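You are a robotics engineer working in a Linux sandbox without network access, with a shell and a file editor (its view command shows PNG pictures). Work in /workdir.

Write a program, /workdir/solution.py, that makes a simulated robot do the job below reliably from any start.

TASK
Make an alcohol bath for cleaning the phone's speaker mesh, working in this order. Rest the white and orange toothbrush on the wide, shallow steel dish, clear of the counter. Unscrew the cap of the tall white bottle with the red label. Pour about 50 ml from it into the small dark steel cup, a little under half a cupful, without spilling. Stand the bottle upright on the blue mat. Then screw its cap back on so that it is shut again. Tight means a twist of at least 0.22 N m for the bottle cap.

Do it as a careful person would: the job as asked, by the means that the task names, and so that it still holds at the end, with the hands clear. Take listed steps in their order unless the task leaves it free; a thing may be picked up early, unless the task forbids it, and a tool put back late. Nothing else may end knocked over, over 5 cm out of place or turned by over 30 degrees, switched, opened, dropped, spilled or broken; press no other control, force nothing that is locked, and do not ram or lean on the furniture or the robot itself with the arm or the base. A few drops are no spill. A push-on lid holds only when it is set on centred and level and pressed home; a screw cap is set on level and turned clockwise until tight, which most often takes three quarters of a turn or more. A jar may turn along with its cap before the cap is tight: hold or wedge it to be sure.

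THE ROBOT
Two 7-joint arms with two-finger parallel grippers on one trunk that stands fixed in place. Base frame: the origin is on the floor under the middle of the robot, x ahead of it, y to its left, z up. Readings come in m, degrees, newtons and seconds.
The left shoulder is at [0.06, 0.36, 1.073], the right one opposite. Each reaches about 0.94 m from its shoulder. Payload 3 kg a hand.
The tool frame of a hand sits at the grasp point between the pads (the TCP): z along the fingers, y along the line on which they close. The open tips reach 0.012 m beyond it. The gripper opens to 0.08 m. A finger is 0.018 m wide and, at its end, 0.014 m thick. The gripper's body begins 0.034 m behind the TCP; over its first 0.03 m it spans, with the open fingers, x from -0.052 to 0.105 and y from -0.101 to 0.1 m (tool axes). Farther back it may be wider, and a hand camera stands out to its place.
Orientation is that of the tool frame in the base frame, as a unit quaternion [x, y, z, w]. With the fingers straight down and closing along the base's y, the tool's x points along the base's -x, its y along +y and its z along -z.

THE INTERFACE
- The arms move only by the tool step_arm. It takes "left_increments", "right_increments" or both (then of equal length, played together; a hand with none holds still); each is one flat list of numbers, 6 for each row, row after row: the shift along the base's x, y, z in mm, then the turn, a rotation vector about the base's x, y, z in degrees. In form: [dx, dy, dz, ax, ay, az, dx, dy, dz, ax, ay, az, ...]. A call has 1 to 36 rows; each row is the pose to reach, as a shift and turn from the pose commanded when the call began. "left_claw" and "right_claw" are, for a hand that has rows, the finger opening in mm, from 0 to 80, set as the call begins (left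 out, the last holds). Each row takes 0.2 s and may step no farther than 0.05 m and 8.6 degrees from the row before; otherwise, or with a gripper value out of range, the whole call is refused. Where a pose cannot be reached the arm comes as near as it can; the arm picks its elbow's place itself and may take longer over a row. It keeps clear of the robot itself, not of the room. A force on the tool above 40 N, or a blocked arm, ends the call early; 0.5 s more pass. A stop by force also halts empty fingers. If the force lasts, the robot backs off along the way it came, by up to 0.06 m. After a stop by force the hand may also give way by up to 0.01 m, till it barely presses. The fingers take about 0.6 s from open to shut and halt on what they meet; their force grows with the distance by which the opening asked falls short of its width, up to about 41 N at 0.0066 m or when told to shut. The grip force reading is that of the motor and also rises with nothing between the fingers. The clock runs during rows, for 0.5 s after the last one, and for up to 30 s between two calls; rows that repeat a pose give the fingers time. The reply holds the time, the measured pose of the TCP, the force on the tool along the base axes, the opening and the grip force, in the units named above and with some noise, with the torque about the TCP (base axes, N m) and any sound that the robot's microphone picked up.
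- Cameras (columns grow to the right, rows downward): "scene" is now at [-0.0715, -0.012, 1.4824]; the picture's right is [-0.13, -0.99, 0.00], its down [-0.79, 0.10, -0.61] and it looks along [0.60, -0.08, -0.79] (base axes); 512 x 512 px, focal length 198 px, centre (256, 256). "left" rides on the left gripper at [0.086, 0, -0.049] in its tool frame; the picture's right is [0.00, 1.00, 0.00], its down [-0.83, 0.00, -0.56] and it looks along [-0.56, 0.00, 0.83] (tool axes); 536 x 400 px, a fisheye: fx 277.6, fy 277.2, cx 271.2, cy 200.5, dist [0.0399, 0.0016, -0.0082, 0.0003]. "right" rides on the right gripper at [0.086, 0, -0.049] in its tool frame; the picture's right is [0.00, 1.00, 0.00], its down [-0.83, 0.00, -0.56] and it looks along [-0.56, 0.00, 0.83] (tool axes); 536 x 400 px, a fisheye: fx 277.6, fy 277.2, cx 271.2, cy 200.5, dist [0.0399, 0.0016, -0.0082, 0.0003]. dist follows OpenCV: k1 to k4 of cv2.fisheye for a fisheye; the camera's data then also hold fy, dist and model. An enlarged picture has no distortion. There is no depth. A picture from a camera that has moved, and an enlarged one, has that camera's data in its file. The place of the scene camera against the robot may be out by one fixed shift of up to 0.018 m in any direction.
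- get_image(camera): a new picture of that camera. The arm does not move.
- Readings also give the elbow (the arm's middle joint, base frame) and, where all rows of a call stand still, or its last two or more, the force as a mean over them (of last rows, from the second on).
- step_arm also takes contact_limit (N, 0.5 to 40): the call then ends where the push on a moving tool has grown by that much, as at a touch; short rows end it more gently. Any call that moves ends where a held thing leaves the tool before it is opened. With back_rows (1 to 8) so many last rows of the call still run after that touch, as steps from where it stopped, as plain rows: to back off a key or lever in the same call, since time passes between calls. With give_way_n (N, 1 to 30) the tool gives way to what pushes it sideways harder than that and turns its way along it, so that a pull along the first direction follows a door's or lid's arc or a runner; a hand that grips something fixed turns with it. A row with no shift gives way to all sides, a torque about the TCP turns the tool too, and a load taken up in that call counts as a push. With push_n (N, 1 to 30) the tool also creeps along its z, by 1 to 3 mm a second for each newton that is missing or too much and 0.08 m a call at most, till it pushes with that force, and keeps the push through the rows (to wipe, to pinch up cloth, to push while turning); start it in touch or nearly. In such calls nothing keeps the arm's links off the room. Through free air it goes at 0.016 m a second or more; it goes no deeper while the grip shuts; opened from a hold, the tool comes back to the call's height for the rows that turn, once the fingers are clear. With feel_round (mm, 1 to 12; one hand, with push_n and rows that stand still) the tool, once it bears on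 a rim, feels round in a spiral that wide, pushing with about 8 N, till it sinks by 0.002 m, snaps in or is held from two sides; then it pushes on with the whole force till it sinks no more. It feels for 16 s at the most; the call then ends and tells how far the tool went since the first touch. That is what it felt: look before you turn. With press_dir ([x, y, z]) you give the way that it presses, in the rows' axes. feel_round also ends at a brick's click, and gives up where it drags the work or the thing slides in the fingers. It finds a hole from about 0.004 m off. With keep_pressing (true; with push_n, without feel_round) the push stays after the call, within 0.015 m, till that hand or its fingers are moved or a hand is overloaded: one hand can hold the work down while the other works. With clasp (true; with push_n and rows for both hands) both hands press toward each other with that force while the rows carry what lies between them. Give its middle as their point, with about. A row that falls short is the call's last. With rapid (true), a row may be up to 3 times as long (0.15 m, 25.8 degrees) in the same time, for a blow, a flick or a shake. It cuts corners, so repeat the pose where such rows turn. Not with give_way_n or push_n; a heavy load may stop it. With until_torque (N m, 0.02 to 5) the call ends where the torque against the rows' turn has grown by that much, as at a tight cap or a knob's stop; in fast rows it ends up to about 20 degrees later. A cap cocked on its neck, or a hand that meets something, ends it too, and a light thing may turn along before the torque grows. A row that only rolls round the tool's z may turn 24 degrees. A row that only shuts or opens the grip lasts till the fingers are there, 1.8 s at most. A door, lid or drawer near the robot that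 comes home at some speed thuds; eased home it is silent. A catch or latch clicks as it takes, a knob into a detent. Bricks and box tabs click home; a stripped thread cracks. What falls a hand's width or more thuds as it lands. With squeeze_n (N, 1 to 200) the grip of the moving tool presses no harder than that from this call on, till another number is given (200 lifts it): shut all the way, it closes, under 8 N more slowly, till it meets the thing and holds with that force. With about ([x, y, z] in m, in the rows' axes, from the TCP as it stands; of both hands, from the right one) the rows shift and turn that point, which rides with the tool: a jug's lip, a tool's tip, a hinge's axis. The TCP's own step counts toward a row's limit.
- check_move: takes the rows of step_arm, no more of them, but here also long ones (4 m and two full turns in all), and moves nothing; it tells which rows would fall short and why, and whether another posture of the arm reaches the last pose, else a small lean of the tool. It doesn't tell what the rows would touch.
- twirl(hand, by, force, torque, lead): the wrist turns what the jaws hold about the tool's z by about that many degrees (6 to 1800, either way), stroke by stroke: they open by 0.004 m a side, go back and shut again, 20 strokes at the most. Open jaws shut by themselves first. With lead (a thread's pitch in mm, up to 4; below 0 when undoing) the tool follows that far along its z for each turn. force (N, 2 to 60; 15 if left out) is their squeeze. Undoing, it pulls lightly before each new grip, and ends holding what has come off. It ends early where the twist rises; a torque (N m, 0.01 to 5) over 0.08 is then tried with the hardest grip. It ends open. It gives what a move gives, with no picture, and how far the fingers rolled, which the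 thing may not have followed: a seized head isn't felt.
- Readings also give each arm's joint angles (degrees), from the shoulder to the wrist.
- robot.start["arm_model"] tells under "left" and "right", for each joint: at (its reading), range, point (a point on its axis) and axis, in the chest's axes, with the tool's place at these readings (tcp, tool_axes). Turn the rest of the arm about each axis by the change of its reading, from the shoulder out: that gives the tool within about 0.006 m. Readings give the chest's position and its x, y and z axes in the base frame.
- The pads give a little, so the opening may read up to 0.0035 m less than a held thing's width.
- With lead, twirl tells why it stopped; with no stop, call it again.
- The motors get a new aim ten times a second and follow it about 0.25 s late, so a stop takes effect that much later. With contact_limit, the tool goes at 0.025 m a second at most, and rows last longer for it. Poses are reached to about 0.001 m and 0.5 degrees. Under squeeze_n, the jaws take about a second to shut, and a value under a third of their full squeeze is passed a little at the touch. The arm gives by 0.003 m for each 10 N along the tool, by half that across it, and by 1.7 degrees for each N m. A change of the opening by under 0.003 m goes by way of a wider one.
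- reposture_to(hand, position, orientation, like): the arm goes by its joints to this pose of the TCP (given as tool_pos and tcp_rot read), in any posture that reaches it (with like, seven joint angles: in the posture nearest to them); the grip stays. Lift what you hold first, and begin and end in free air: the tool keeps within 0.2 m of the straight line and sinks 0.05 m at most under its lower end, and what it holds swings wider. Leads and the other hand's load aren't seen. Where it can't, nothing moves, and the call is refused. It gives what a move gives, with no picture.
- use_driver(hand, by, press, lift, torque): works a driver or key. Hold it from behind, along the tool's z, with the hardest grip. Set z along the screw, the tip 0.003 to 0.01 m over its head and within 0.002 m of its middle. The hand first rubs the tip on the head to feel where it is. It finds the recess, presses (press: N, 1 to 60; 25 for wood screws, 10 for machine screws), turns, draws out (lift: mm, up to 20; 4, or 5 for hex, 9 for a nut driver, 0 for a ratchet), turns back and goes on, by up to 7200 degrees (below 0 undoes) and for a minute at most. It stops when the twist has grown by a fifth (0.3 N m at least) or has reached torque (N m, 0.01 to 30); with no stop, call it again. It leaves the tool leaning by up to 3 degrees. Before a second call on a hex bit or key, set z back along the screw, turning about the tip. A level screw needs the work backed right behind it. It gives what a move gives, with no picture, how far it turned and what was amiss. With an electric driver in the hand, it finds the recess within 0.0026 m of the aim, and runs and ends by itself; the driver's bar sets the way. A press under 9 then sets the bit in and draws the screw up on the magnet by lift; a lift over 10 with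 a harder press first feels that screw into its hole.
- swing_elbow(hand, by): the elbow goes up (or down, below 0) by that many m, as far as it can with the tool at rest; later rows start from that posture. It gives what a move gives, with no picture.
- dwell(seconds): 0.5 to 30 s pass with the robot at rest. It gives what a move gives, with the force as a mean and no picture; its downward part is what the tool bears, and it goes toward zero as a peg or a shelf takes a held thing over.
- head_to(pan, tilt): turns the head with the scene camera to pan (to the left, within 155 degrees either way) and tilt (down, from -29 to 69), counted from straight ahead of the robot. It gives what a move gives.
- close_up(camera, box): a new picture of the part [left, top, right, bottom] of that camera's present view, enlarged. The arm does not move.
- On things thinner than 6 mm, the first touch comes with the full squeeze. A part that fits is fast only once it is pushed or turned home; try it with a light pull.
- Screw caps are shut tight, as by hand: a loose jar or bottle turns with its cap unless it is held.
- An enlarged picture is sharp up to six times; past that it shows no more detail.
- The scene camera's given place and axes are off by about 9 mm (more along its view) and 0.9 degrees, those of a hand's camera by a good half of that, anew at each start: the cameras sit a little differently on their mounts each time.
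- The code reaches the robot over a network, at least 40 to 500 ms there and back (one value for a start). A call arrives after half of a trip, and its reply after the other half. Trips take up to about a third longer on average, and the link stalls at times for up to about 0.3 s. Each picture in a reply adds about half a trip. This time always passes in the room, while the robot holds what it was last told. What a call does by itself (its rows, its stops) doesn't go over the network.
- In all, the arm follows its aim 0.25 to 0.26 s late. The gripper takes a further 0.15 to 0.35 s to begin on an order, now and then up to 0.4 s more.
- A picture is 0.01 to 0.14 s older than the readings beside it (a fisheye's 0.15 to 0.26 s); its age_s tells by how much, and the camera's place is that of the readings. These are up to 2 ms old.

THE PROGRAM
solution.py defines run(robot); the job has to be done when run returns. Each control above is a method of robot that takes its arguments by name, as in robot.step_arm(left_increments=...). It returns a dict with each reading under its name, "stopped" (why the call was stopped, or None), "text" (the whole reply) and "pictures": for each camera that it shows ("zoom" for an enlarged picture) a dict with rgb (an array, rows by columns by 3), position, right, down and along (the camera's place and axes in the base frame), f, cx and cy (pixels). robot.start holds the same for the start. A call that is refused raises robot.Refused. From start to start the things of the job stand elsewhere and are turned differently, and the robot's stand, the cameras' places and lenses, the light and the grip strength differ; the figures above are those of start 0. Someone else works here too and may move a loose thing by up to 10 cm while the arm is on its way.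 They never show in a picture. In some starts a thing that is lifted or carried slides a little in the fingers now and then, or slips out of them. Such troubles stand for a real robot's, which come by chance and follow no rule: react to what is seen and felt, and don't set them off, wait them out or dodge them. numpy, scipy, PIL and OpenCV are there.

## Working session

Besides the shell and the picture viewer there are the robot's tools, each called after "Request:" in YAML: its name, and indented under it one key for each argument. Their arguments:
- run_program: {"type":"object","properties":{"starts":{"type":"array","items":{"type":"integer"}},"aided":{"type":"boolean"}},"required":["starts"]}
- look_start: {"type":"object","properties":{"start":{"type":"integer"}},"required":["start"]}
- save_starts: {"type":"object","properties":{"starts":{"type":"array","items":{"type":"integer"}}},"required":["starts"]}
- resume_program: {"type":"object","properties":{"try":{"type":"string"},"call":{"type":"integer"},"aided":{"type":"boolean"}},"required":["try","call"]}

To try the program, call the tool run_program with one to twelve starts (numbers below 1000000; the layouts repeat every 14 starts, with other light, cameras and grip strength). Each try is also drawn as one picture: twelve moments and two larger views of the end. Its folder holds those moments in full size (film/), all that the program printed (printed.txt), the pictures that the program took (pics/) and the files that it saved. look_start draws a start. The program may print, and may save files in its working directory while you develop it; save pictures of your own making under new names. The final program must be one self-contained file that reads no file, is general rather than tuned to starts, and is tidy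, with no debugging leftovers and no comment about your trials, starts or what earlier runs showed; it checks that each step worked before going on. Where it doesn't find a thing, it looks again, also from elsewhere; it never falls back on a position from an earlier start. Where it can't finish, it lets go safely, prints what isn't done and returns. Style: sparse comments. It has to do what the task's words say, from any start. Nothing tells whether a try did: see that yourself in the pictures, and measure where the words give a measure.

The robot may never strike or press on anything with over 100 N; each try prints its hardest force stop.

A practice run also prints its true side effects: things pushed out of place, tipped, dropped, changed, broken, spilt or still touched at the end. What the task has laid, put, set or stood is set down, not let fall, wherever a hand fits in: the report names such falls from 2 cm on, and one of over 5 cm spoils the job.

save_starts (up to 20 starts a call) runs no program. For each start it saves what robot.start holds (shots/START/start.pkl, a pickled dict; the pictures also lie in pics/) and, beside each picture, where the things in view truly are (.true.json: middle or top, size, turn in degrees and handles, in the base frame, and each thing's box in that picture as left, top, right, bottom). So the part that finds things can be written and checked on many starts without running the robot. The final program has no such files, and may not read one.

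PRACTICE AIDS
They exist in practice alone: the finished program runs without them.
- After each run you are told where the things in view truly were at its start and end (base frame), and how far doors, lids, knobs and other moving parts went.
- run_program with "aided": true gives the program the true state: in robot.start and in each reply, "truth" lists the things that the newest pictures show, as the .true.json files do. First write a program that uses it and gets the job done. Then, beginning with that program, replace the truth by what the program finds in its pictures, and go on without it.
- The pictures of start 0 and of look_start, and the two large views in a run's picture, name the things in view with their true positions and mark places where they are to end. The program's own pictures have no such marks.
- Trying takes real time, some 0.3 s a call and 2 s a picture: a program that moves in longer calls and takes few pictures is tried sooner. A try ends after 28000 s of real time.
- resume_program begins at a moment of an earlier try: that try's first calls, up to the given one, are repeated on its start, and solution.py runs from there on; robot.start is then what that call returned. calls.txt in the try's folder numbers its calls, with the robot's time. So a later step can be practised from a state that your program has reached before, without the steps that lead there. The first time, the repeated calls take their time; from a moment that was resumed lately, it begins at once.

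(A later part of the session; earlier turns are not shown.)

```bash
cd /workdir && cat dev/p3_find.py dev/p4_fit.py dev/p5_rig.py
```

```text
def ring_map(view, grid, z, radius):
    """How well the edges on the level z follow a circle round each cell (0 to 1), and the share in view."""
    image, valid = view.plan(grid, z, fingers=False)
    grey = blur(np.log(image.mean(2) + 15), 0.8)
    gr, gc = np.gradient(grey)
    slope = (gr + 1j * gc) ** 2
    slope = slope / (abs(slope) + 0.015 ** 2) * valid
    n = int(radius / grid.step) + 5
    offset = np.add.outer(np.arange(-n, n + 1), 1j * np.arange(-n, n + 1))
    ring = np.exp(-0.5 * ((abs(offset) - radius / grid.step) / 1.2) ** 2)
    ring /= ring.sum()
    wave = ring * np.exp(2j * np.angle(offset))

    def sweep(a, kernel):
        return cv2.filter2D(a.astype(np.float32), -1, kernel.astype(np.float32), borderType=cv2.BORDER_CONSTANT)
    return sweep(slope.real, wave.real) + sweep(slope.imag, wave.imag), sweep(valid, ring)


def find_rings(views, grid, z, radius, count=3):
    maps = [ring_map(v, grid, z, radius) for v in views]
    score = sum(m for m, _ in maps) / np.maximum(sum(s for _, s in maps), 0.5 * len(views) + 0.3)
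    return grid.peaks(score, z, count, radius)


def whiteness(view):
    return np.log(blur(0.6 * view.rgb.min(2) + 0.4 * view.rgb.max(2), 0.7) + 15)


def find_bottle(views, grid, level):
    """The foot whose two flanks best part something white from something darker, and how well (0 to 1)."""
    feet, total, count = grid.points(level), 0, 0
    for view in views:
        white = whiteness(view)
        lit = np.median(white) + 0.35
        away = (feet - view.eye) * [1, 1, 0]
        far = np.maximum(np.linalg.norm(away, axis=-1, keepdims=True), 1e-6)
        sine = np.minimum(BOTTLE_R / far, 1)
        for side in (-1, 1):
            out = (side * np.sqrt(1 - sine**2) * np.cross(away, UP) - sine * away) / far
            for h in np.arange(0.015, 0.14, 0.02):
                inner, outer = (view.project(feet + h * UP + r * out) for r in (BOTTLE_R - 0.007, BOTTLE_R + 0.007))
                seen = view.covers(inner) & view.covers(outer) & (sine[..., 0] < 0.7)
                a, b = view.sample(inner, white), view.sample(outer, white)
                total = total + seen * np.clip(np.minimum(a - b, 2 * (a - lit)) / 0.5, -0.5, 1)
                count = count + seen
    return grid.peaks(total / np.maximum(count, 7 * len(views) + 4), level, 1, BOTTLE_R)[0]


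def colours(image):
    """Soft masks of the mat's blue, the brush's orange, and white."""
    r, g, b = np.moveaxis(image + 8, -1, 0)
    top, low = image.max(-1) + 8, image.min(-1) + 8
    blue = (np.minimum(g, b) > 1.45 * r) & (g > 0.6 * b) & (b > 0.75 * g) & (g > 60)
    hue = (g - b) / np.maximum(r - b, 1)
    orange = np.clip((r / b - 1.3) / 0.5, 0, 1) * (hue > 0.24) * (hue < 0.62) * (r > 80)
    white = np.clip((low / top - 0.6) / 0.15, 0, 1) * np.clip((low - 75) / 40, 0, 1)
    return blue, orange.astype(np.float32), white.astype(np.float32)


def mean_plan(views, grid, z, feature):
    plans = [v.plan(grid, z) for v in views]
    return sum(feature(image) * valid for image, valid in plans) / np.maximum(sum(valid for _, valid in plans), 1)


def find_brush(views, grid, level):
    """The brush's middle, the way to its tail and the match (0 to 1): orange tail, orange and white waist, white neck."""
    z = level + 0.011
    orange = mean_plan(views, grid, z, lambda image: colours(image)[1]).astype(np.float32)
    white = mean_plan(views, grid, z, lambda image: colours(image)[2]).astype(np.float32)
    body = np.minimum(orange + white, 1)
    n = int(0.1 / grid.step)
    offset = np.moveaxis(np.indices((2 * n + 1, 2 * n + 1)) - n, 0, -1) * grid.step

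    def match(angle):
        along, across = offset @ heading(angle)[:2], abs(offset @ heading(angle + 90)[:2])

        def mean(image, start, end, inner, outer):
            kernel = ((along > start) & (along < end) & (across >= inner) & (across < outer)).astype(np.float32)
            return cv2.filter2D(image, -1, kernel / kernel.sum(), borderType=cv2.BORDER_CONSTANT)
        line = mean(body, -0.085, 0.09, 0, 0.005) - mean(body, -0.085, 0.09, 0.011, 0.018)
        tail = mean(orange, 0.04, 0.085, 0, 0.005) - mean(orange, -0.085, -0.04, 0, 0.005)
        neck = np.minimum(mean(white, -0.07, -0.04, 0, 0.005), mean(white, 0.01, 0.035, 0, 0.005))
        return grid.peaks(np.minimum(line * 0.7 + tail * 0.3, 3 * np.minimum(tail, neck)), z, 1, 0.01)[0] + (angle,)
    middle, score, angle = max((match(a) for a in range(0, 360, 6)), key=lambda m: m[1])

    offset = (grid.points(z) - middle)[..., :2]
    along, across = offset @ heading(angle)[:2], offset @ heading(angle + 90)[:2]
    near = (abs(along) < 0.085) & (abs(across) < 0.012) & (body > 0.4)
    patch = orange * (along > 0.028) * (along < 0.11) * (abs(across) < 0.012)
    if near.sum() < 30 or patch.sum() < 10:
        return middle, heading(angle), 0.0
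    axis = np.linalg.svd(offset[near] - offset[near].mean(0), full_matrices=False)[2][0]
    axis *= np.sign(axis @ heading(angle)[:2])
    waist = np.tensordot(patch, offset) @ axis / patch.sum() - BRUSH_PATCH
    beside = offset[near & (abs(offset @ axis - waist) < 0.02)]
    if len(beside) == 0:
        return middle, heading(angle), 0.0
    centre = beside.mean(0) + axis * (waist - beside.mean(0) @ axis)
    return middle + np.r_[centre, 0], np.r_[axis, 0], score


def orange_in_dish(views, dish):
    """The area and the height of the orange on which the views agree within the dish's rim."""
    grid = Grid.around(dish, DISH_R, 0.0015)
    inside = np.linalg.norm(grid.points(dish[2]) - dish, axis=-1) < DISH_R - 0.005

    def area(height):
        masks = [colours(v.plan(grid, dish[2] + height)[0])[1] for v in views]
        return float((np.min(masks, 0) * inside).sum()) * grid.step**2
    return max((area(height), height) for height in np.arange(0.005, 0.1, 0.005))


def find_mat(views, grid, level):
    """The mat's outline, and for each cell how far it lies inside bare blue."""
    blue = mean_plan(views, grid, level + MAT_H, lambda image: colours(image)[0]) > 0.5
    labels, count = ndimage.label(ndimage.binary_closing(blue, iterations=1))
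    if count == 0:
        return None
    mat = labels == 1 + np.argmax(np.bincount(labels.ravel())[1:])
    if mat.sum() * grid.step**2 < 0.02:
        return None
    outline = cv2.convexHull(np.argwhere(mat).astype(np.int32))[:, 0]
    return grid.place(outline, level), ndimage.distance_transform_edt(mat) * grid.step


def clutter_map(views, grid, level):
    """The share of things other than bare counter under a bottle that stands on each cell."""
    plans = [v.plan(grid, level) for v in views]
    stack = np.array([np.where(valid[..., None], np.log(blur(image, 1) + 10), np.nan) for image, valid in plans])
    seen = np.isfinite(stack[..., 0]).any(0)
    bare = np.nanmedian(stack, axis=(1, 2), keepdims=True)
    change = np.nan_to_num(stack - bare, nan=9)
    shade = change.mean(-1)
    tint = np.linalg.norm(change - shade[..., None], axis=-1)
    odd = (np.maximum(abs(shade - 0.1) / 0.45, tint / 0.13).min(0) > 1) | ~seen
    n = int((BOTTLE_R + 0.012) / grid.step)
    disc = cv2.getStructuringElement(cv2.MORPH_ELLIPSE, (2 * n + 1, 2 * n + 1)).astype(np.float32)
    return cv2.filter2D(odd.astype(np.float32), -1, disc / disc.sum())


def is_dark_cup(views, rim):
    """True if the wall under this rim is dark."""
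    wall = rim + CUP_R * spokes(UP, 24) - 0.012 * UP
    return np.median([v.sample(v.project(wall)).mean(1) for v in views if v.covers(v.project(rim))] or [255]) < 130


def depth_in(grid, points):
    """How far each cell lies inside the points' convex hull; below zero outside."""
    faces = ConvexHull(points[:, :2]).equations
    return -(grid.points(0)[..., :2] @ faces[:, :2].T + faces[:, 2]).max(-1)


WALL_HEIGHTS = np.arange(0.047, 0.001, -0.00025)


def trace(view, image, points, outward, reach, feature):
    """Rays to the feature that lies within `reach` of each point, along `outward`, and its strength.

    The feature is 'fall' (darker outward), 'rise' or 'line' (thin and bright).
    """
    offsets = np.linspace(-reach, reach, 41)
    pixels = view.project(points[:, None] + offsets[:, None] * outward[:, None])
    step = np.linalg.norm(pixels[:, -1] - pixels[:, 0], axis=1, keepdims=True) / 40 + 1e-6
    along = unit(pixels[:, -1] - pixels[:, 0] + 1e-9)[:, None]
    if feature == 'line':
        response = view.sample(pixels, image) - np.maximum(*(view.sample(pixels + k * along, image) for k in (-4, 4)))
    else:
        response = view.sample(pixels - 1.2 * along, image) - view.sample(pixels + 1.2 * along, image)
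        response = response if feature == 'fall' else -response
    response = response * (1 - 0.5 * (offsets / reach) ** 2)
    best = np.clip(np.argmax(response, 1), 1, 39)
    rows = np.arange(len(points))
    shift = crest(*(response[rows, best + k] for k in (-1, 0, 1)))
    found = pixels[rows, best] + along[:, 0] * step * shift[:, None]
    h, w = image.shape
    inside = (found > 3).all(1) & (found < [w - 4, h - 4]).all(1)
    return view.rays(found), response[rows, best] * inside


def spokes(axis, count):
    u = unit(np.cross(axis, [1, 0, 0] if abs(axis[0]) < 0.8 else [0, 1, 0]))
    angles = np.linspace(0, 2 * np.pi, count, endpoint=False)[:, None]
    return np.cos(angles) * u + np.sin(angles) * np.cross(axis, u)


def fit_ring(view, centre, radius, feature, reach, axis=UP, moves=np.eye(3)):
    """The centre of a ring, free to shift along `moves`, and the share of the ring that was seen."""
    out, centre, share = spokes(axis, 120), np.array(centre, float), 0.0
    image = np.log(blur(view.rgb.mean(2), 1.0) + 15)
    for span in (reach, reach / 2, 0.0008, 0.0006):
        rays, strength = trace(view, image, centre + radius * out, out, span, feature)
        rays = rays[strength > 0.03]
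        if len(rays) < 30:
            return centre, 0.0

        def misses(shift):
            c = centre + shift @ moves - view.eye
            return (np.linalg.norm(rays * (c @ axis) / (rays @ axis)[:, None] - c, axis=1) - radius) * 1000
        shift = least_squares(lambda x: np.r_[misses(x), 200 * x], np.zeros(len(moves)),
                              loss='soft_l1', f_scale=0.1, x_scale=0.001).x
        share = float(np.sum(abs(misses(shift)) < 0.2 + 10 * radius)) / len(out)
        centre = centre + shift @ moves
    return centre, share


def find_ring(view, centre, radius, feature, reach, axis=UP, moves=np.eye(3)):
    """Like `fit_ring`, for a ring that may lie up to `reach` away along the first two moves."""
    steps = np.arange(-reach, reach + 1e-6, 0.0005)
    centres = centre + np.stack(np.meshgrid(steps, steps), -1).reshape(-1, 2) @ moves[:2]
    out, image = spokes(axis, 32), np.log(blur(view.rgb.mean(2), 1.5) + 15)
    inner, on, outer = (view.sample(view.project(centres[:, None] + (radius + d) * out), image)
                        for d in (-0.0008, 0, 0.0008))
    response = {'fall': inner - outer, 'rise': outer - inner, 'line': on - np.maximum(inner, outer)}[feature]
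    best = centres[np.argmax(np.clip(response, -0.15, 0.15).sum(1))]
    return fit_ring(view, best, radius, feature, 0.0015, axis, moves)


def flanks(eye, foot, axis, heights, radii, slopes=0.0):
    """Points on both outlines of a round body, as seen from `eye`, and the way out at each."""
    offset = eye - foot
    rise = offset @ axis
    toward = offset - rise * axis
    far = np.linalg.norm(toward)
    cosine = np.clip((radii - slopes * (heights - rise)) / far, -1, 1)[:, None]
    out = np.vstack([(cosine * toward + side * np.sqrt(1 - cosine**2) * np.cross(axis, toward)) / far
                     for side in (-1, 1)])
    return foot + np.tile(heights, 2)[:, None] * axis + np.tile(radii, 2)[:, None] * out, out


def fit_bottle(views, foot):
    """The foot of the standing bottle from its flanks, and the share of the worse flank that was seen."""
    heights = np.linspace(0.012, 0.13, 40)
    images = [whiteness(v) for v in views]
    foot, share = np.array(foot, float), 0.0
    for span in (0.009, 0.004, 0.002):
        traces = [trace(v, image, *flanks(v.eye, foot, UP, heights, np.full(40, BOTTLE_R)), span, 'fall')
                  for v, image in zip(views, images)]
        strong = np.array([strength > 0.06 for _, strength in traces])
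        if strong.sum() < 16:
            return foot, 0.0

        def misses(xy):
            return np.array([abs(unit(np.cross(rays, UP))[:, :2] @ (xy - v.eye[:2])) - BOTTLE_R
                             for v, (rays, _) in zip(views, traces)])
        foot[:2] = least_squares(lambda xy: np.r_[misses(xy)[strong] * 1000, (xy - foot[:2]) * 30], foot[:2],
                                 loss='soft_l1', f_scale=0.3, x_scale=0.001).x
        share = float((strong & (abs(misses(foot[:2])) < 0.001)).reshape(-1, 2, 40).mean((0, 2)).min())
    return foot, share


def far_wall(view, rim):
    """The cup's far inner wall, unrolled; rows are WALL_HEIGHTS."""
    around = np.array([heading(bearing(rim - view.eye) + a) for a in np.arange(-32, 33)])
    h = WALL_HEIGHTS[:, None, None]
    points = rim + (h - CUP_H) * UP + (CUP_FLOOR_R + CUP_TAPER * (h - CUP_FLOOR)) * around
    return np.log(view.sample(view.project(points)) + 10)


def cup_volume(empty, wall):
    """Millilitres under the highest line at which the wall differs from the empty cup's."""
    change = np.median(wall - empty, axis=1)
    upper = ndimage.uniform_filter1d(change, 4, axis=0, origin=1)
    edge = np.linalg.norm(upper[5:] - upper[:-5], axis=1)
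    rows = np.flatnonzero(edge > 0.05)
    if len(rows) == 0:
        return 0.0
    depth = max(WALL_HEIGHTS[rows[0] + np.argmax(edge[rows[0]:rows[0] + 6]) + 1] - CUP_FLOOR, 0)
    return float(np.pi * (CUP_FLOOR_R + CUP_TAPER * depth / 2) ** 2 * depth * 1e6)


class Rig:
    """Moves and pictures, with the latest readings at hand."""

    def __init__(self, robot):
        self.robot, self.state = robot, robot.start
        self.mount = {'left': np.zeros(6), 'right': np.zeros(6)}
        self.lens = {hand: (robot.start['pictures'][hand], self.pose(hand)) for hand in self.mount}

    def call(self, name, **arguments):
        reply = getattr(self.robot, name)(**arguments)
        if 'left_tool_pos' in reply:
            self.state = reply
        return reply

    def pose(self, hand):
        return np.array(self.state[hand + '_tool_pos']), Rotation.from_quat(self.state[hand + '_tcp_rot']).as_matrix()

    def width(self, hand):
        return self.state[hand + '_gripper_width']

    def force(self, hand, seconds):
        return np.array(self.call('dwell', seconds=seconds)[hand + '_mean force'])

    def rows(self, hand, poses):
        p, r = self.pose(hand)
        return [round(float(x), 3) for q, s in poses for x in (*(q - p) * 1000, *rotvec(s @ r.T))]

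    def course(self, hand, way, step, spin, count=None):
        """Poses through the waypoints that set off and arrive gently; None keeps a place or a rotation."""
        poses = [self.pose(hand)]
        for p, r in way:
            p0, r0 = poses[-1]
            p, r = p0 if p is None else np.array(p, float), r0 if r is None else r
            sweep = wrist_yaw(r) - wrist_yaw(r0)
            if hand == 'left' and abs(sweep) > 150:
                poses.append(((p0 + p) / 2, turn(UP, sweep / 2) @ r0))
            poses.append((p, r))
        turns = [rotvec(b[1] @ a[1].T) for a, b in zip(poses, poses[1:])]
        lengths = [max(np.linalg.norm(b[0] - a[0]) / step, np.linalg.norm(t) / spin, 1e-6)
                   for a, b, t in zip(poses, poses[1:], turns)]
        marks = np.r_[0, np.cumsum(lengths)]
        count = count or int(np.ceil(marks[-1] + min(marks[-1], 2)))
        pace = np.minimum(np.minimum(np.arange(count), np.arange(count)[::-1]) + 1, 3)
        course = []
        for s in np.cumsum(pace) / pace.sum() * marks[-1]:
            i = min(np.searchsorted(marks, s), len(lengths)) - 1
            part = (s - marks[i]) / lengths[i]
            course.append((poses[i][0] + part * (poses[i + 1][0] - poses[i][0]),
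                           Rotation.from_rotvec(turns[i] * part, degrees=True).as_matrix() @ poses[i][1]))
        return course

    def follow(self, hand, way, step=0.04, spin=7.5, claw=None, **options):
        """Goes through the waypoints; gives the reason if it was stopped on the way."""
        course = self.course(hand, way, step, spin)
        if claw is not None:
            options[hand + '_claw'] = claw
        while course:
            start = self.pose(hand)[1]
            wide = [i for i, (_, r) in enumerate(course) if np.linalg.norm(rotvec(r @ start.T)) > 160]
            count = min([34] + wide)
            part, course = course[:count], course[count:]
            reply = self.call('step_arm', **{hand + '_increments': self.rows(hand, part + part[-1:] * 2)}, **options)
            if reply['stopped']:
                return reply['stopped']
            miss, skew = self.error(hand, *part[-1])
            if miss > 0.012 or skew > 4:
                return f'fell short by {miss * 1000:.0f} mm and {skew:.0f} degrees'
        return None

    def error(self, hand, p, r):
        now = self.pose(hand)
        return np.linalg.norm(now[0] - p), np.linalg.norm(rotvec(now[1] @ r.T))

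    def go(self, hand, *way, **options):
        stopped = self.follow(hand, way, **options)
        if stopped:
            raise Trouble(f'the {hand} arm did not arrive ({stopped})')

    def go_both(self, left, right):
        goals = {'left': left, 'right': right}
        count = max(len(self.course(hand, [goal], 0.04, 7.5)) for hand, goal in goals.items())
        courses = {hand: self.course(hand, [goal], 0.04, 7.5, min(count, 33)) for hand, goal in goals.items()}
        self.call('step_arm', **{hand + '_increments': self.rows(hand, c + c[-1:] * 3) for hand, c in courses.items()})

    def trim(self, hand, p, r):
        """Takes out what a move left over."""
        for _ in range(3):
            miss, skew = self.error(hand, p, r)
            if miss < 0.0006 and skew < 0.4:
                return
            self.go(hand, (p, r))

    def reaches(self, hand, *way):
        reply = self.call('check_move', **{hand + '_increments': self.rows(hand, way)})
        return 'fall short' not in reply['text']

    def repose(self, hand, p, r, like):
        reply = self.call('reposture_to', hand=hand, position=[float(x) for x in p],
                          orientation=Rotation.from_matrix(r).as_quat().tolist(), like=like)
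        if reply['stopped']:
            raise Trouble(f'the {hand} arm could not change its posture ({reply["stopped"]})')

    def grip(self, hand, opening, **options):
        self.call('step_arm', **{hand + '_increments': [0] * 18, hand + '_claw': opening}, **options)
        return self.width(hand)

    def still(self, hand, name, **arguments):
        """A picture taken with the hand at rest."""
        for _ in range(4):
            picture = self.call(name, camera=hand, **arguments)['pictures']['zoom' if arguments else hand]
            if np.linalg.norm(picture['position'] - self.camera(hand).data['position']) < 0.0012:
                break
            self.call('dwell', seconds=1)
        return picture

    def look(self, hand):
        return View(self.still(hand, 'get_image'), self.mount[hand])

    def camera(self, hand):
        """The hand's camera where it is now, with its first picture in place of a new one."""
        (picture, (p0, r0)), (p, r) = self.lens[hand], self.pose(hand)
        moved = {k: r @ r0.T @ picture[k] for k in ('right', 'down', 'along')}
        return View({**picture, **moved, 'position': p + r @ r0.T @ (picture['position'] - p0)}, self.mount[hand])

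    def zoom(self, hand, point, size):
        """A close-up, about `size` m wide, round the point."""
        camera = self.camera(hand)
        height, width = camera.rgb.shape[:2]
        half = min(max(size / 2 * camera.f[0] / np.linalg.norm(point - camera.eye), 22), height / 2 - 1)
        x, y = np.clip(camera.project(point), half, [width - half, height - half])
        box = [int(x - half), int(y - half), int(x + half), int(y + half)]
        return View(self.still(hand, 'close_up', box=box), self.mount[hand])
```

```bash
cd /workdir && cat dev/p6_job.py
```

```text
SHOULDERS = {'left': np.array([0.06, 0.36, 1.073]), 'right': np.array([0.06, -0.36, 1.073])}
AREAS = {'left': np.array([0.64, 0.12, 0.8]), 'right': np.array([0.60, -0.33, 0.8])}
BENCH = np.array([0.3, -0.75]), np.array([1.05, 0.45])
SURVEY = [(0.05, -0.03, -45, 8, 0.40), (0, 0.04, 0, -5, 0.48), (0.04, 0.04, 55, 8, 0.40),
          (-0.06, -0.02, 15, 30, 0.36), (0, 0, 0, 20, 0.43)]        # shift, yaw, lean, distance
SIDE_POSTURE = [-25, 20, 10, 140, 100, 80, 15]
LOW_GRIP, HIGH_GRIP, GRIP_DEPTH = 0.075, 0.118, 0.003
CAP_REACH, CAP_GRIP, PITCH = 0.73, 0.004, 3
POUR_HEIGHT = 0.122
BRUSH_LEAN = 15


class Bench(Rig):
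    """Finds the things and keeps their last known places."""

    def __init__(self, robot):
        super().__init__(robot)
        self.level, self.place, self.tail = 0.8, {}, None
        self.views, self.outline, self.blue = [], None, None

    def survey(self):
        views = {hand: [View(self.robot.start['pictures'][hand])] for hand in AREAS}
        levels = {}
        for shift in (0, -0.06, 0.06):
            for dx, dy, yaw, lean, distance in SURVEY:
                self.go_both(*(viewpoint(area + [dx, dy + shift, 0], fingers_down(yaw, lean), distance)
                               for area in AREAS.values()))
                for hand in AREAS:
                    views[hand].insert(0, self.look(hand))
            for hand, area in AREAS.items():
                result = calibrate(views[hand], area, counter_level(views[hand], area))
                if result:
                    self.mount[hand], levels[hand] = result
            if len(levels) == 2 and abs(levels['left'] - levels['right']) < 0.004:
                break
        else:
            raise Trouble('the cameras could not be calibrated')
        self.level = (levels['left'] + levels['right']) / 2
        self.views = views['left'] + views['right']
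        for name in ('mat', 'brush', 'dish', 'bottle', 'cup'):
            self.spot(name, self.views, *BENCH)

    def spot(self, name, views, low, high):
        """Notes the thing's place if the views show it within these bounds."""
        found = getattr(self, 'spot_' + name)(views, low, high)
        if found is not None:
            self.place[name] = at_height(found, self.level)
        return found is not None

    def spot_mat(self, views, low, high):
        grid = Grid(low, high, 0.003)
        found = find_mat(views, grid, self.level)
        if found is None:
            return None
        self.outline, self.blue = found[0], (grid, found[1])
        return (self.outline.min(0) + self.outline.max(0)) / 2

    def spot_brush(self, views, low, high):
        middle, tail, score = find_brush(views, Grid(low - 0.08, high + 0.08, 0.0025), self.level)
        if score < 0.5:
            return None
        self.tail = tail
        return middle

    def spot_dish(self, views, low, high):
        centre, score = find_rings(views, Grid(low - 0.06, high + 0.06, 0.002), self.level + DISH_H, DISH_R)[0]
        return centre if score > 0.3 else None

    def spot_bottle(self, views, low, high):
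        if 'bottle' in self.place:
            foot, share = fit_bottle(views, self.place['bottle'])
            if share > 0.5 and flat_distance(foot, self.place['bottle']) < 0.012:
                return foot
        foot, score = find_bottle(views, Grid(low, high, 0.005), self.level)
        if score < 0.4:
            return None
        foot, share = fit_bottle(views, foot)
        return foot if share > 0.35 else None

    def spot_cup(self, views, low, high):
        for centre, score in find_rings(views, Grid(low - 0.03, high + 0.03, 0.0015), self.level + CUP_H, CUP_R, 4):
            if score > 0.4 and is_dark_cup(views, centre):
                return centre
        return None

    def glance(self, hand, name):
        """Looks for the thing round its last place without moving."""
        near, reach = self.place[name][:2], 0.28 if name == 'mat' else 0.14
        return self.spot(name, [self.look(hand)], near - reach, near + reach)

    def seek(self, hand, name):
        """Looks for the thing from several sides above its last place, then over the whole bench."""
        spots = [self.place[name]] if name in self.place else []
        spots += [AREAS[hand] + [0, dy, 0] for dy in (0, -0.15, 0.15)]
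        self.go(hand, (at_height(self.pose(hand)[0], max(self.pose(hand)[0][2], self.level + 0.27)), None))
        for target in spots:
            views = []
            for side in (0, 40, -40):
                yaw = bearing(target - SHOULDERS[hand]) + side
                self.follow(hand, [viewpoint(target, fingers_down(yaw, 8), 0.41)])
                views.append(self.look(hand))
                if len(views) > 1 and self.spot(name, views, target[:2] - 0.22, target[:2] + 0.22):
                    return
        raise Trouble(f'the {name} was not found')

    def refind(self, hand, name):
        if name not in self.place or not self.glance(hand, name):
            self.seek(hand, name)


class Job(Bench):
    def __init__(self, robot):
        super().__init__(robot)
        self.yaw, self.grip_height, self.mouth = None, None, None

    def park(self):
        self.go('left', (at_height(self.pose('left')[0], self.level + 0.25), None),
                viewpoint(AREAS['left'] + [-0.04, 0.04, 0], fingers_down(-50, 12), 0.42))

    # The brush

    def lay_brush(self):
        for _ in range(5):
            for name in ('dish', 'brush'):
                if name not in self.place:
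                    self.seek('left', name)
            if self.pick_brush():
                self.put_brush()
                if self.brush_on_dish():
                    return self.park()
            self.grip('left', 36)
            self.seek('left', 'brush')
        raise Trouble('the toothbrush would not stay on the dish')

    def brush_grip(self, rise):
        yaw = bearing(self.tail)
        yaw = yaw - 180 if 40 < yaw < 160 else yaw
        return self.place['brush'] + (0.0175 + rise) * UP, fingers_down(yaw, BRUSH_LEAN)

    def pick_brush(self):
        for _ in range(4):
            for rise in (0.12, 0.05):
                before = self.place['brush']
                self.go('left', self.brush_grip(rise), claw=36)
                if not self.glance('left', 'brush'):
                    return False
                if flat_distance(before, self.place['brush']) > 0.015:
                    break
            else:
                self.go('left', self.brush_grip(0.015), step=0.02)
                self.follow('left', [self.brush_grip(-0.007)], step=0.0015, contact_limit=3)
                self.go('left', (self.pose('left')[0] + 0.002 * UP, None))
                return 0.003 < self.grip('left', 0) < 0.024
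        return False

    def dish_grip(self, rise, slope):
        """One end of the brush on the dish's floor, the other over its far rim."""
        outward = bearing(self.place['dish'] - SHOULDERS['left'])
        point = self.place['dish'] + 0.032 * heading(outward) + (0.019 + 0.09 * np.sin(np.radians(slope)) + rise) * UP
        return point, fingers_down(outward + 180, BRUSH_LEAN + slope)

    def put_brush(self):
        self.follow('left', [(self.pose('left')[0] + 0.03 * UP, None)], step=0.01)
        for _ in range(4):
            before = self.place['dish']
            slope = 17 if flat_distance(before, SHOULDERS['left']) < 0.86 else 27
            p, r = self.dish_grip(0.04, slope)
            here = self.pose('left')[0]
            stopped = self.follow('left', [(at_height(0.8 * here + 0.2 * p, p[2]), None), (p, r)], step=0.025, spin=6)
            if self.width('left') < 0.003:
                return
            if stopped:
                raise Trouble(f'the toothbrush could not be brought to the dish ({stopped})')
            self.refind('left', 'dish')
            if flat_distance(before, self.place['dish']) < 0.012:
                break
        else:
            raise Trouble('the dish did not stay in one place')
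        self.follow('left', [self.dish_grip(0.02, slope)], step=0.01)
        self.follow('left', [self.dish_grip(-0.006, slope)], step=0.0015, contact_limit=2.5)
        self.grip('left', 36)
        self.go('left', (self.pose('left')[0] + 0.03 * UP, None), step=0.01)

    def brush_on_dish(self):
        views, dish = [], self.place['dish']
        self.go('left', (at_height(self.pose('left')[0], self.level + 0.13), None))
        for side in (-0.05, 0.05):
            outward = bearing(dish - SHOULDERS['left'])
            p, r = viewpoint(dish, fingers_down(outward + 180, 48), 0.25)
            self.follow('left', [(p + side * r[:, 1], r)])
            views.append(self.look('left'))
        self.spot('dish', views, dish[:2] - 0.14, dish[:2] + 0.14)
        area, height = orange_in_dish(views, self.place['dish'])
        return area > 0.00006 and height < 0.058

    # The bottle

    def side_grip(self, foot, height, back=0.0, yaw=None):
        yaw = self.yaw if yaw is None else yaw
        return foot + height * UP - (GRIP_DEPTH + back) * heading(yaw), fingers_level(yaw)

    def cup_in_way(self, foot, yaw):
        offset = self.place['cup'] - foot
        return offset @ heading(yaw) < 0.04 and abs(offset @ heading(yaw + 90)) < 0.15

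    def easy_yaw(self, foot):
        """A way for the fingers that leaves the right wrist neither too near the shoulder nor too far."""
        return next((yaw for yaw in range(45, 90, 5)
                     if flat_distance(foot - 0.33 * heading(yaw), SHOULDERS['right']) > 0.27), 90)

    def take_bottle(self):
        self.refind('right', 'cup')
        self.refind('right', 'bottle')
        for attempt in range(6):
            foot = self.place['bottle']
            self.yaw = self.easy_yaw(foot)
            self.grip_height = HIGH_GRIP if self.cup_in_way(foot, self.yaw) else LOW_GRIP
            above = self.side_grip(foot, 0.27, 0.12)[0]
            self.repose('right', above, fingers_down(self.yaw + 180, 70), SIDE_POSTURE)
            for back in (0.12, 0.065, 0):
                if not self.glance('right', 'bottle'):
                    self.back_out(0)
                    self.seek('right', 'bottle')
                    break
                if flat_distance(foot, self.place['bottle']) > 0.015:
                    self.back_out(0)
                    break
                goal = self.side_grip(self.place['bottle'], self.grip_height, back)
                if back:
                    self.go('right', goal, step=0.025, claw=80)
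                else:
                    self.go('right', self.side_grip(self.place['bottle'], self.grip_height, 0.055), step=0.01)
                    self.follow('right', [goal], step=0.006, contact_limit=3)
            else:
                if self.close_on_bottle():
                    return
                self.back_out(0.07)
        raise Trouble('the bottle could not be gripped')

    def close_on_bottle(self):
        self.grip('right', 0)
        return self.holds_bottle()

    def holds_bottle(self):
        return 0.066 < self.width('right') < 0.076

    def back_out(self, distance):
        self.grip('right', 80)
        p, r = self.pose('right')
        p = p - distance * r[:, 2]
        self.go('right', (p, r), (at_height(p, self.level + 0.27), r), step=0.025)

    def held_foot(self):
        p, r = self.pose('right')
        return p + r @ [-self.grip_height, 0, GRIP_DEPTH]

    def work_spot(self):
        """A bare place on the counter where the left hand reaches the cap and the right one fits low."""
        grid = Grid(*BENCH, 0.005)
        points = grid.points(self.level)
        rims = [self.place[name] + radius * spokes(UP, 12)
                for name, radius in (('bottle', BOTTLE_R + 0.006), ('cup', CUP_R), ('dish', DISH_R))]
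        cost = 4 * clutter_map(self.views, grid, self.level) + np.linalg.norm(points - self.place['bottle'], axis=-1)
        cost += 50 * np.maximum(BOTTLE_R - depth_in(grid, np.vstack([self.outline] + rims)), 0)
        cost += 50 * np.maximum(BOTTLE_R + 0.008 + depth_in(grid, self.outline), 0)
        cost += 20 * np.maximum(np.linalg.norm((points - SHOULDERS['left'])[..., :2], axis=-1) - CAP_REACH, 0)
        for spot, _ in grid.peaks(-cost, self.level, 40, 0.008):
            for yaw in range(50, 20, -5):
                if not self.cup_in_way(spot, yaw) and flat_distance(spot, self.place['cup']) > 0.1:
                    return spot, yaw
        raise Trouble('there is no free place to open the bottle')

    def carry(self, spot, yaw, lift):
        """Takes the upright bottle low over the counter and stands it on the spot."""
        p, r = self.pose('right')
        goal = self.side_grip(spot + lift * UP, self.grip_height, yaw=yaw)
        way = [(at_height(p, max(p[2], goal[0][2])), r), goal]
        self.yaw = yaw
        self.go('right', *way, step=0.015, spin=3)
        if not self.follow('right', [self.side_grip(spot - 0.008 * UP, self.grip_height)], step=0.001, contact_limit=3):
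            raise Trouble('the bottle found nothing to stand on')
        self.place['bottle'] = at_height(self.held_foot(), spot[2])

    def regrip(self):
        """Lets the bottle settle on its foot and grips it low."""
        self.grip('right', 80)
        self.grip_height = LOW_GRIP
        self.go('right', self.side_grip(self.place['bottle'], LOW_GRIP), step=0.01)
        if not self.close_on_bottle():
            raise Trouble('the bottle was lost')

    def find_top(self, height, radius, feature):
        """The middle of the cap or the mouth; looks from two opposite sides cancel the camera's error."""
        centre = self.place['bottle'] + height * UP
        for rise in (0.055, 0.08):
            fits = []
            for yaw in (-210, -30) if wrist_yaw(self.pose('left')[1]) < -120 else (-30, -210):
                self.go('left', (centre + rise * UP, fingers_down(yaw)), step=0.03)
                fits.append(find_ring(self.zoom('left', centre, 0.07), centre, radius, feature, 0.012))
            found = [c for c, share in fits if share > 0.6 and abs(c[2] - centre[2]) < 0.006]
            if found and flat_distance(found[0], found[-1]) < 0.005:
                return np.mean(found, 0)
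        return None

    def holds_cap(self):
        return 0.028 < self.width('left') < 0.036

    def open_bottle(self):
        self.take_bottle()
        spot, yaw = self.work_spot()
        self.carry(spot, yaw, 0.02)
        self.regrip()
        self.go('left', (self.place['bottle'] + 0.28 * UP, fingers_down(-170)), claw=50)
        top = self.find_top(CAP_TOP, CAP_R, 'fall')
        if top is None:
            raise Trouble('the cap was not found')
        self.go('left', (top + 0.02 * UP, None))
        self.follow('left', [(at_height(top, self.level + CAP_TOP - CAP_GRIP), None)], step=0.003, contact_limit=4)
        for _ in range(3):
            reply = self.call('twirl', hand='left', by=-900, force=40, lead=-PITCH)
            if self.holds_cap():
                break
        else:
            raise Trouble(f'the cap did not come off ({reply["stopped"]})')
        self.go('left', (self.pose('left')[0] + 0.05 * UP, None), step=0.005)
        if self.find_top(BOTTLE_H, MOUTH_R, 'rise') is None:
            raise Trouble('the open mouth was not seen')

    # The pour

    def watch_cup(self):
        """Takes the left camera to where it sees the cup's far wall, and finds the rim."""
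        for _ in range(4):
            cup = self.place['cup']
            far = flat_distance(cup, SHOULDERS['left'])
            yaw = bearing(cup - SHOULDERS['left']) - np.interp(far, [0.9, 1.05], [25, 8])
            away = max(far - 0.69, 0.3)
            r = fingers_down(yaw, -28)
            eye = cup - away * heading(yaw) + (CUP_H + 1.04 * away) * UP
            self.go('left', (eye - r @ CAMERA, r))
            if not self.glance('left', 'cup'):
                self.seek('left', 'cup')
            elif flat_distance(cup, self.place['cup']) < 0.02 and self.read_cup():
                return
        raise Trouble('the cup could not be watched')

    def read_cup(self):
        """A close-up of the cup and the lip above it, if the rim is still about where it was."""
        rim = self.place['cup'] + CUP_H * UP
        view = self.zoom('left', rim + 0.028 * UP, 0.15)
        rim, share = find_ring(view, rim, CUP_R, 'line', 0.008, moves=np.eye(3)[:2])
        if share < 0.5:
            return None
        self.place['cup'] = at_height(rim, self.level)
        return view

    def pour_grip(self, tilt, back=0.0, rise=0.0):
        """The bottle tipped to the left of the fingers, its lip over the cup's middle when level."""
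        along = (self.mouth[0] + back) * heading(self.yaw + 90) + self.mouth[2] * heading(self.yaw)
        return self.place['cup'] - along + (POUR_HEIGHT + rise) * UP, fingers_level(self.yaw, -tilt)

    def find_mouth(self, view):
        """Notes where the mouth sits in the right hand, in case the bottle has slid or turned."""
        p, r = self.pose('right')
        found, share = find_ring(view, p + r @ self.mouth, MOUTH_R, 'rise', 0.035, r[:, 0], r.T[[0, 2]])
        if share > 0.4:
            self.mouth = (found - p) @ r
        return share > 0.4

    def round_cup(self):
        """Waypoints of the upright bottle behind the cup, from its left to its right."""
        cup = self.place['cup'] + (LOW_GRIP + 0.062) * UP
        return [(cup + 0.125 * heading(a), fingers_level(self.yaw)) for a in (60, 25, -10)] + \
               [self.pour_grip(0, 0.03, 0.015)]

    def pour(self):
        self.mouth = np.array([BOTTLE_H - LOW_GRIP, 0, GRIP_DEPTH])
        self.go('left', (self.pose('left')[0] + 0.04 * UP, None))
        self.watch_cup()
        self.yaw = 40
        self.go('right', (at_height(self.pose('right')[0], self.level + LOW_GRIP + 0.062), None), step=0.01)
        self.go('right', *self.round_cup(), step=0.018, spin=3)
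        self.go('right', self.pour_grip(70, 0.03, 0.015), spin=4)
        self.watch_cup()
        self.find_mouth(self.read_cup())
        self.go('right', self.pour_grip(76), step=0.008, spin=2)
        self.dose()
        self.go('right', self.pour_grip(70), self.pour_grip(60, 0.03, 0.015), self.pour_grip(0, 0.03, 0.015),
                step=0.01, spin=4)

    def roll(self, degrees, rest=1):
        rows = [0, 0, 0, *(-degrees * heading(self.yaw))]
        self.call('step_arm', right_increments=[float(x) for x in rows] * rest)

    def dose(self):
        pass

    # The mat

    def mat_spot(self):
        self.park()
        self.refind('left', 'mat')
        grid, inside = self.blue
        off = np.linalg.norm(grid.points(self.level) - self.place['mat'], axis=-1)
        return grid.peaks(np.minimum(inside, 0.055) - 0.15 * off, self.level + MAT_H / 2, 1, 0.01)[0][0]

    def stand_bottle(self):
        spot = self.mat_spot()
        self.go('right', *self.round_cup()[::-1], step=0.018, spin=3)
        self.carry(spot, 45, 0.03)
        self.regrip()

    def shut_bottle(self):
        self.go('left', (self.place['bottle'] + 0.28 * UP, None))
        mouth = self.find_top(BOTTLE_H, MOUTH_R, 'rise')
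        if mouth is None:
            raise Trouble('the mouth was not found')
        shut = mouth + (CAP_TOP - CAP_GRIP - BOTTLE_H) * UP
        self.go('left', (mouth + 0.055 * UP, fingers_down(-120)), (shut + 0.025 * UP, None), step=0.02)
        self.trim('left', shut + 0.025 * UP, fingers_down(-120))
        self.follow('left', [(shut, None)], step=0.001, contact_limit=3)
        self.call('twirl', hand='left', by=900, force=30, torque=0.35, lead=PITCH)
        self.grip('left', 55)
        self.go('left', (self.pose('left')[0] + 0.06 * UP, None), step=0.01)
        self.find_top(CAP_TOP, CAP_R, 'fall')
        self.back_out(0.07)
        self.park()
```

```bash
cd /workdir && cat dev/log.py dev/stages.py dev/x_dose.py dev/tools.py dev/kin.py dev/sheet.py
```

```text
import functools, traceback, time
np.set_printoptions(precision=4, suppress=True, linewidth=220)
LOG = {'n': 0, 'truth': {}}
NAMES = {'brush': 'toothbrush', 'dish': 'steel parts dish', 'bottle': 'alcohol bottle', 'cup': 'steel rinse cup', 'mat': 'silicone repair mat', 'cap': 'bottle cap'}
def short(x):
    if isinstance(x, np.ndarray): return str(x.round(4)) if x.size < 8 else 'arr'
    if isinstance(x, (tuple, list)): return '(' + ','.join(short(v) for v in x[:6]) + ')'
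    if isinstance(x, (float, np.floating)): return f'{x:.4f}'
    return str(x)[:60]
def true(name):
    t = LOG['truth'].get(NAMES[name]); return None if t is None else (t.get('centre'), t.get('tilt'), t.get('yaw'))
def logged(name):
    f = globals()[name]
    def g(*a, **k):
        r = f(*a, **k); print(f'   [{LOG["n"]}] {name}', short(r)); return r
    globals()[name] = g
for n in ['calibrate', 'find_brush', 'find_rings', 'find_bottle', 'fit_bottle', 'find_ring', 'cup_volume', 'orange_in_dish'] + globals().get('MORE_LOGS', []):
    if n in globals(): logged(n)
_call = Rig.call
def call(self, name, **a):
    r = _call(self, name, **a); LOG['n'] += 1
    for t in r.get('truth') or []: LOG['truth'][t['name']] = t
    if 'left_tool_pos' in r:
        hands = [h for h in ('left', 'right') if a.get('hand') == h or h + '_increments' in a]
        for h in hands:
            print(f'{LOG["n"]} {r["clock"]:.0f}s {name} {h[0]}', r[h + '_tool_pos'], 'q', [round(x) for x in r[h + '_joint angles']], 'F', r[h + '_force'], 'w', r[h + '_gripper_width'], r['stopped'] or '')
        if name == 'twirl' or 'feel_round' in a: print('   TEXT', r['text'][-420:].replace('\n', ' | '))
        if name == 'dwell': print(f'{LOG["n"]} dwell', a['seconds'], r['right_mean force'], r['left_mean force'])
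        snd = [l for l in r['text'].split('\n') if re.search('sound|thud|click|crack|hear', l, re.I)]
        if snd: print('   SOUND', snd)
    return r
import re
Rig.call = call
_spot = Bench.spot
def spot(self, name, *a):
    r = _spot(self, name, *a); t = true(name)
    print(f'  SPOT {name}', r, short(self.place.get(name)), 'true', t, 'ERR', None if not (t and r) else ((self.place[name][:2] - t[0][:2]) * 1000).round(1)); return r
Bench.spot = spot
def method_logged(name):
    f = getattr(Job, name)
    def g(self, *a, **k):
        print(f'>> {name}', short(a)); r = f(self, *a, **k); print(f'<< {name}', short(r)); return r
    setattr(Job, name, g)
for n in [k for k, v in vars(Job).items() if callable(v) and not k.startswith('_') and k not in
          ('side_grip', 'cup_in_way', 'easy_yaw', 'brush_grip', 'dish_grip', 'held_foot', 'holds_bottle', 'holds_cap', 'pour_grip', 'round_cup')] + ['seek']:
    method_logged(n)
import base64, pickle, sys
STAGES = ['survey', 'lay_brush', 'open_bottle', 'pour', 'stand_bottle', 'shut_bottle']
SKIP = ('robot', 'state', 'lens', 'views', 'blue', 'outline')
def run(robot):
    first = 0
    if 'RESUME' in globals():
        first, LOG['n'], saved = pickle.loads(base64.b64decode(RESUME))
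        st = dict(robot.dwell(seconds=1)); st['pictures'] = {h: robot.get_image(camera=h)['pictures'][h] for h in ('left', 'right')}
        LOG['n'] += 3; robot.start = st
        job = Job(robot); vars(job).update(saved)
    else:
        for t in robot.start.get('truth') or []: LOG['truth'][t['name']] = t
        job = Job(robot)
    try:
        for i in range(first, globals().get('LAST', len(STAGES))):
            print('STATE', i, LOG['n'], base64.b64encode(pickle.dumps((i, LOG['n'], {k: v for k, v in vars(job).items() if k not in SKIP}))).decode())
            getattr(job, STAGES[i])()
        print('ALL DONE', true('cap'), true('bottle'))
    except Exception:
        traceback.print_exc(file=sys.stdout)
    print('=' * 3000)
def weigh(self, n):
    w = -np.mean([self.force('right', 30)[2] for _ in range(n)]); print('WEIGHT', round(w, 4)); return w
def dose(self):
    view = self.read_cup(); self.find_mouth(view); print('MOUTH', self.mouth, true('bottle'))
    self.go('right', self.pour_grip(82), step=0.008, spin=2)
    weigh(self, 8)
    rim = self.place['cup'] + CUP_H * UP
    empty = far_wall(self.read_cup(), rim)
    tilt = 82
    for step, waits in [(3, [2]), (1, [2]), (1, [1, 3]), (1, [0, 0, 1, 2, 4, 8]), (1, [0, 0, 1, 2, 4, 8]), (0.5, [0, 1, 2, 4, 8])]:
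        self.roll(step); tilt += step
        for w in waits:
            if w: self.call('dwell', seconds=w)
            v = cup_volume(empty, far_wall(self.read_cup(), rim)); print('VOL', tilt, self.state['clock'], round(v, 1))
        if v > 55: break
    self.roll(-6); self.call('dwell', seconds=3)
    print('VOL', cup_volume(empty, far_wall(self.read_cup(), rim)))
    weigh(self, 8)
Job.dose = dose
import json,glob,cv2,numpy as np,os,re,sys,time
np.set_printoptions(precision=4,suppress=True,linewidth=200)
def load(f):
    d=json.load(open(f[:-4]+'.json')); d={k:(np.array(v) if isinstance(v,list) else v) for k,v in d.items()}
    d['rgb']=cv2.imread(f)[:,:,::-1].copy(); return d
def pics(run,cam): return [load(f) for f in sorted(glob.glob(f'/workdir/runs/{run}/pics/*_{cam}.png'))]
def truth(s):
    T={}
    for c in ['scene','left','right']:
        for t in json.load(open(f'/workdir/shots/{s%14}/pics/000_{c}.true.json'))['things']: T[t['name']]=t
    return T
def lib(*parts):
    g={}
    exec(compile(''.join(open(f).read() for f in sorted(glob.glob('/workdir/dev/p[0-9]_*.py')) if not parts or os.path.basename(f)[:2] in parts),'sol','exec'),g); return g
import numpy as np, pickle
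from scipy.spatial.transform import Rotation as Rot
def rot(axis,deg):
    a=np.asarray(axis,float); x,y,z=a/np.linalg.norm(a); t=np.radians(deg); c,s=np.cos(t),np.sin(t); C=1-c
    return np.array([[c+x*x*C,x*y*C-z*s,x*z*C+y*s],[y*x*C+z*s,c+y*y*C,y*z*C-x*s],[z*x*C-y*s,z*y*C+x*s,c+z*z*C]])
class Kin:
    def __init__(s,start,hand):
        m=start['arm_model'][hand]; s.at=np.array(m['at']); s.rng=np.array(m['range'])
        c=np.array(start['chest position'])
        s.pt=np.array(m['point'])+c; s.ax=np.array(m['axis']); s.tcp=np.array(m['tcp'])+c; s.R0=np.array(m['tool_axes']).T
    def fk(s,q):
        R=np.eye(3); t=np.zeros(3); P=[];A=[]
        for i in range(7):
            P.append(R@s.pt[i]+t); A.append(R@s.ax[i])
            Ri=rot(s.ax[i],q[i]-s.at[i]); t=t+R@(s.pt[i]-Ri@s.pt[i]); R=R@Ri
        return R@s.tcp+t,R@s.R0,np.array(P),np.array(A)
    def ik(s,p,R,q0,it=80,null=0.0):
        q=np.array(q0,float); mid=s.rng.mean(1); half=(s.rng[:,1]-s.rng[:,0])/2
        for k in range(it):
            t,Rt,P,A=s.fk(q)
            e=np.r_[p-t,0.3*Rot.from_matrix(R@Rt.T).as_rotvec()]
            if np.linalg.norm(e)<3e-4 and (not null or k>10): break
            J=np.vstack([np.cross(A,t-P).T,0.3*A.T])
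            Ji=J.T@np.linalg.inv(J@J.T+1e-4*np.eye(6))
            dq=np.degrees(Ji@e)
            if null: dq+=(np.eye(7)-Ji@J)@(-null*((q-mid)/half)**5*20)
            dq*=min(1,20/max(abs(dq).max(),1e-9))
            q=np.clip(q+dq,s.rng[:,0],s.rng[:,1])
        return q,np.linalg.norm(e)
    def margin(s,q): return np.minimum(q-s.rng[:,0],s.rng[:,1]-q)
def side(psi,up=1,pitch=0):
    d=np.array([np.cos(np.radians(psi)),np.sin(np.radians(psi)),0]); x=np.array([0,0,up*1.]); y=np.cross(d,x)
    R=np.c_[x,y,d]
    return rot(np.cross([0,0,1],d),pitch)@R
import sys,glob,cv2,numpy as np,os
# sheet.py out cols size files...
out,cols,size=sys.argv[1],int(sys.argv[2]),int(sys.argv[3]); fs=sys.argv[4:]
ims=[]
for f in fs:
    im=cv2.imread(f); s=size/max(im.shape[:2]); im=cv2.resize(im,None,fx=s,fy=s,interpolation=cv2.INTER_AREA if s<1 else cv2.INTER_CUBIC)
    c=np.zeros((size,size,3),np.uint8); c[:im.shape[0],:im.shape[1]]=im[:size,:size]
    p=f.split('/'); cv2.putText(c,(p[-3][-9:]+' ' if len(p)>2 else '')+p[-1][:-4],(4,14),0,0.45,(0,255,255),1); ims.append(c)
while len(ims)%cols: ims.append(ims[0]*0)
cv2.imwrite(out,np.vstack([np.hstack(ims[i:i+cols]) for i in range(0,len(ims),cols)]))
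```

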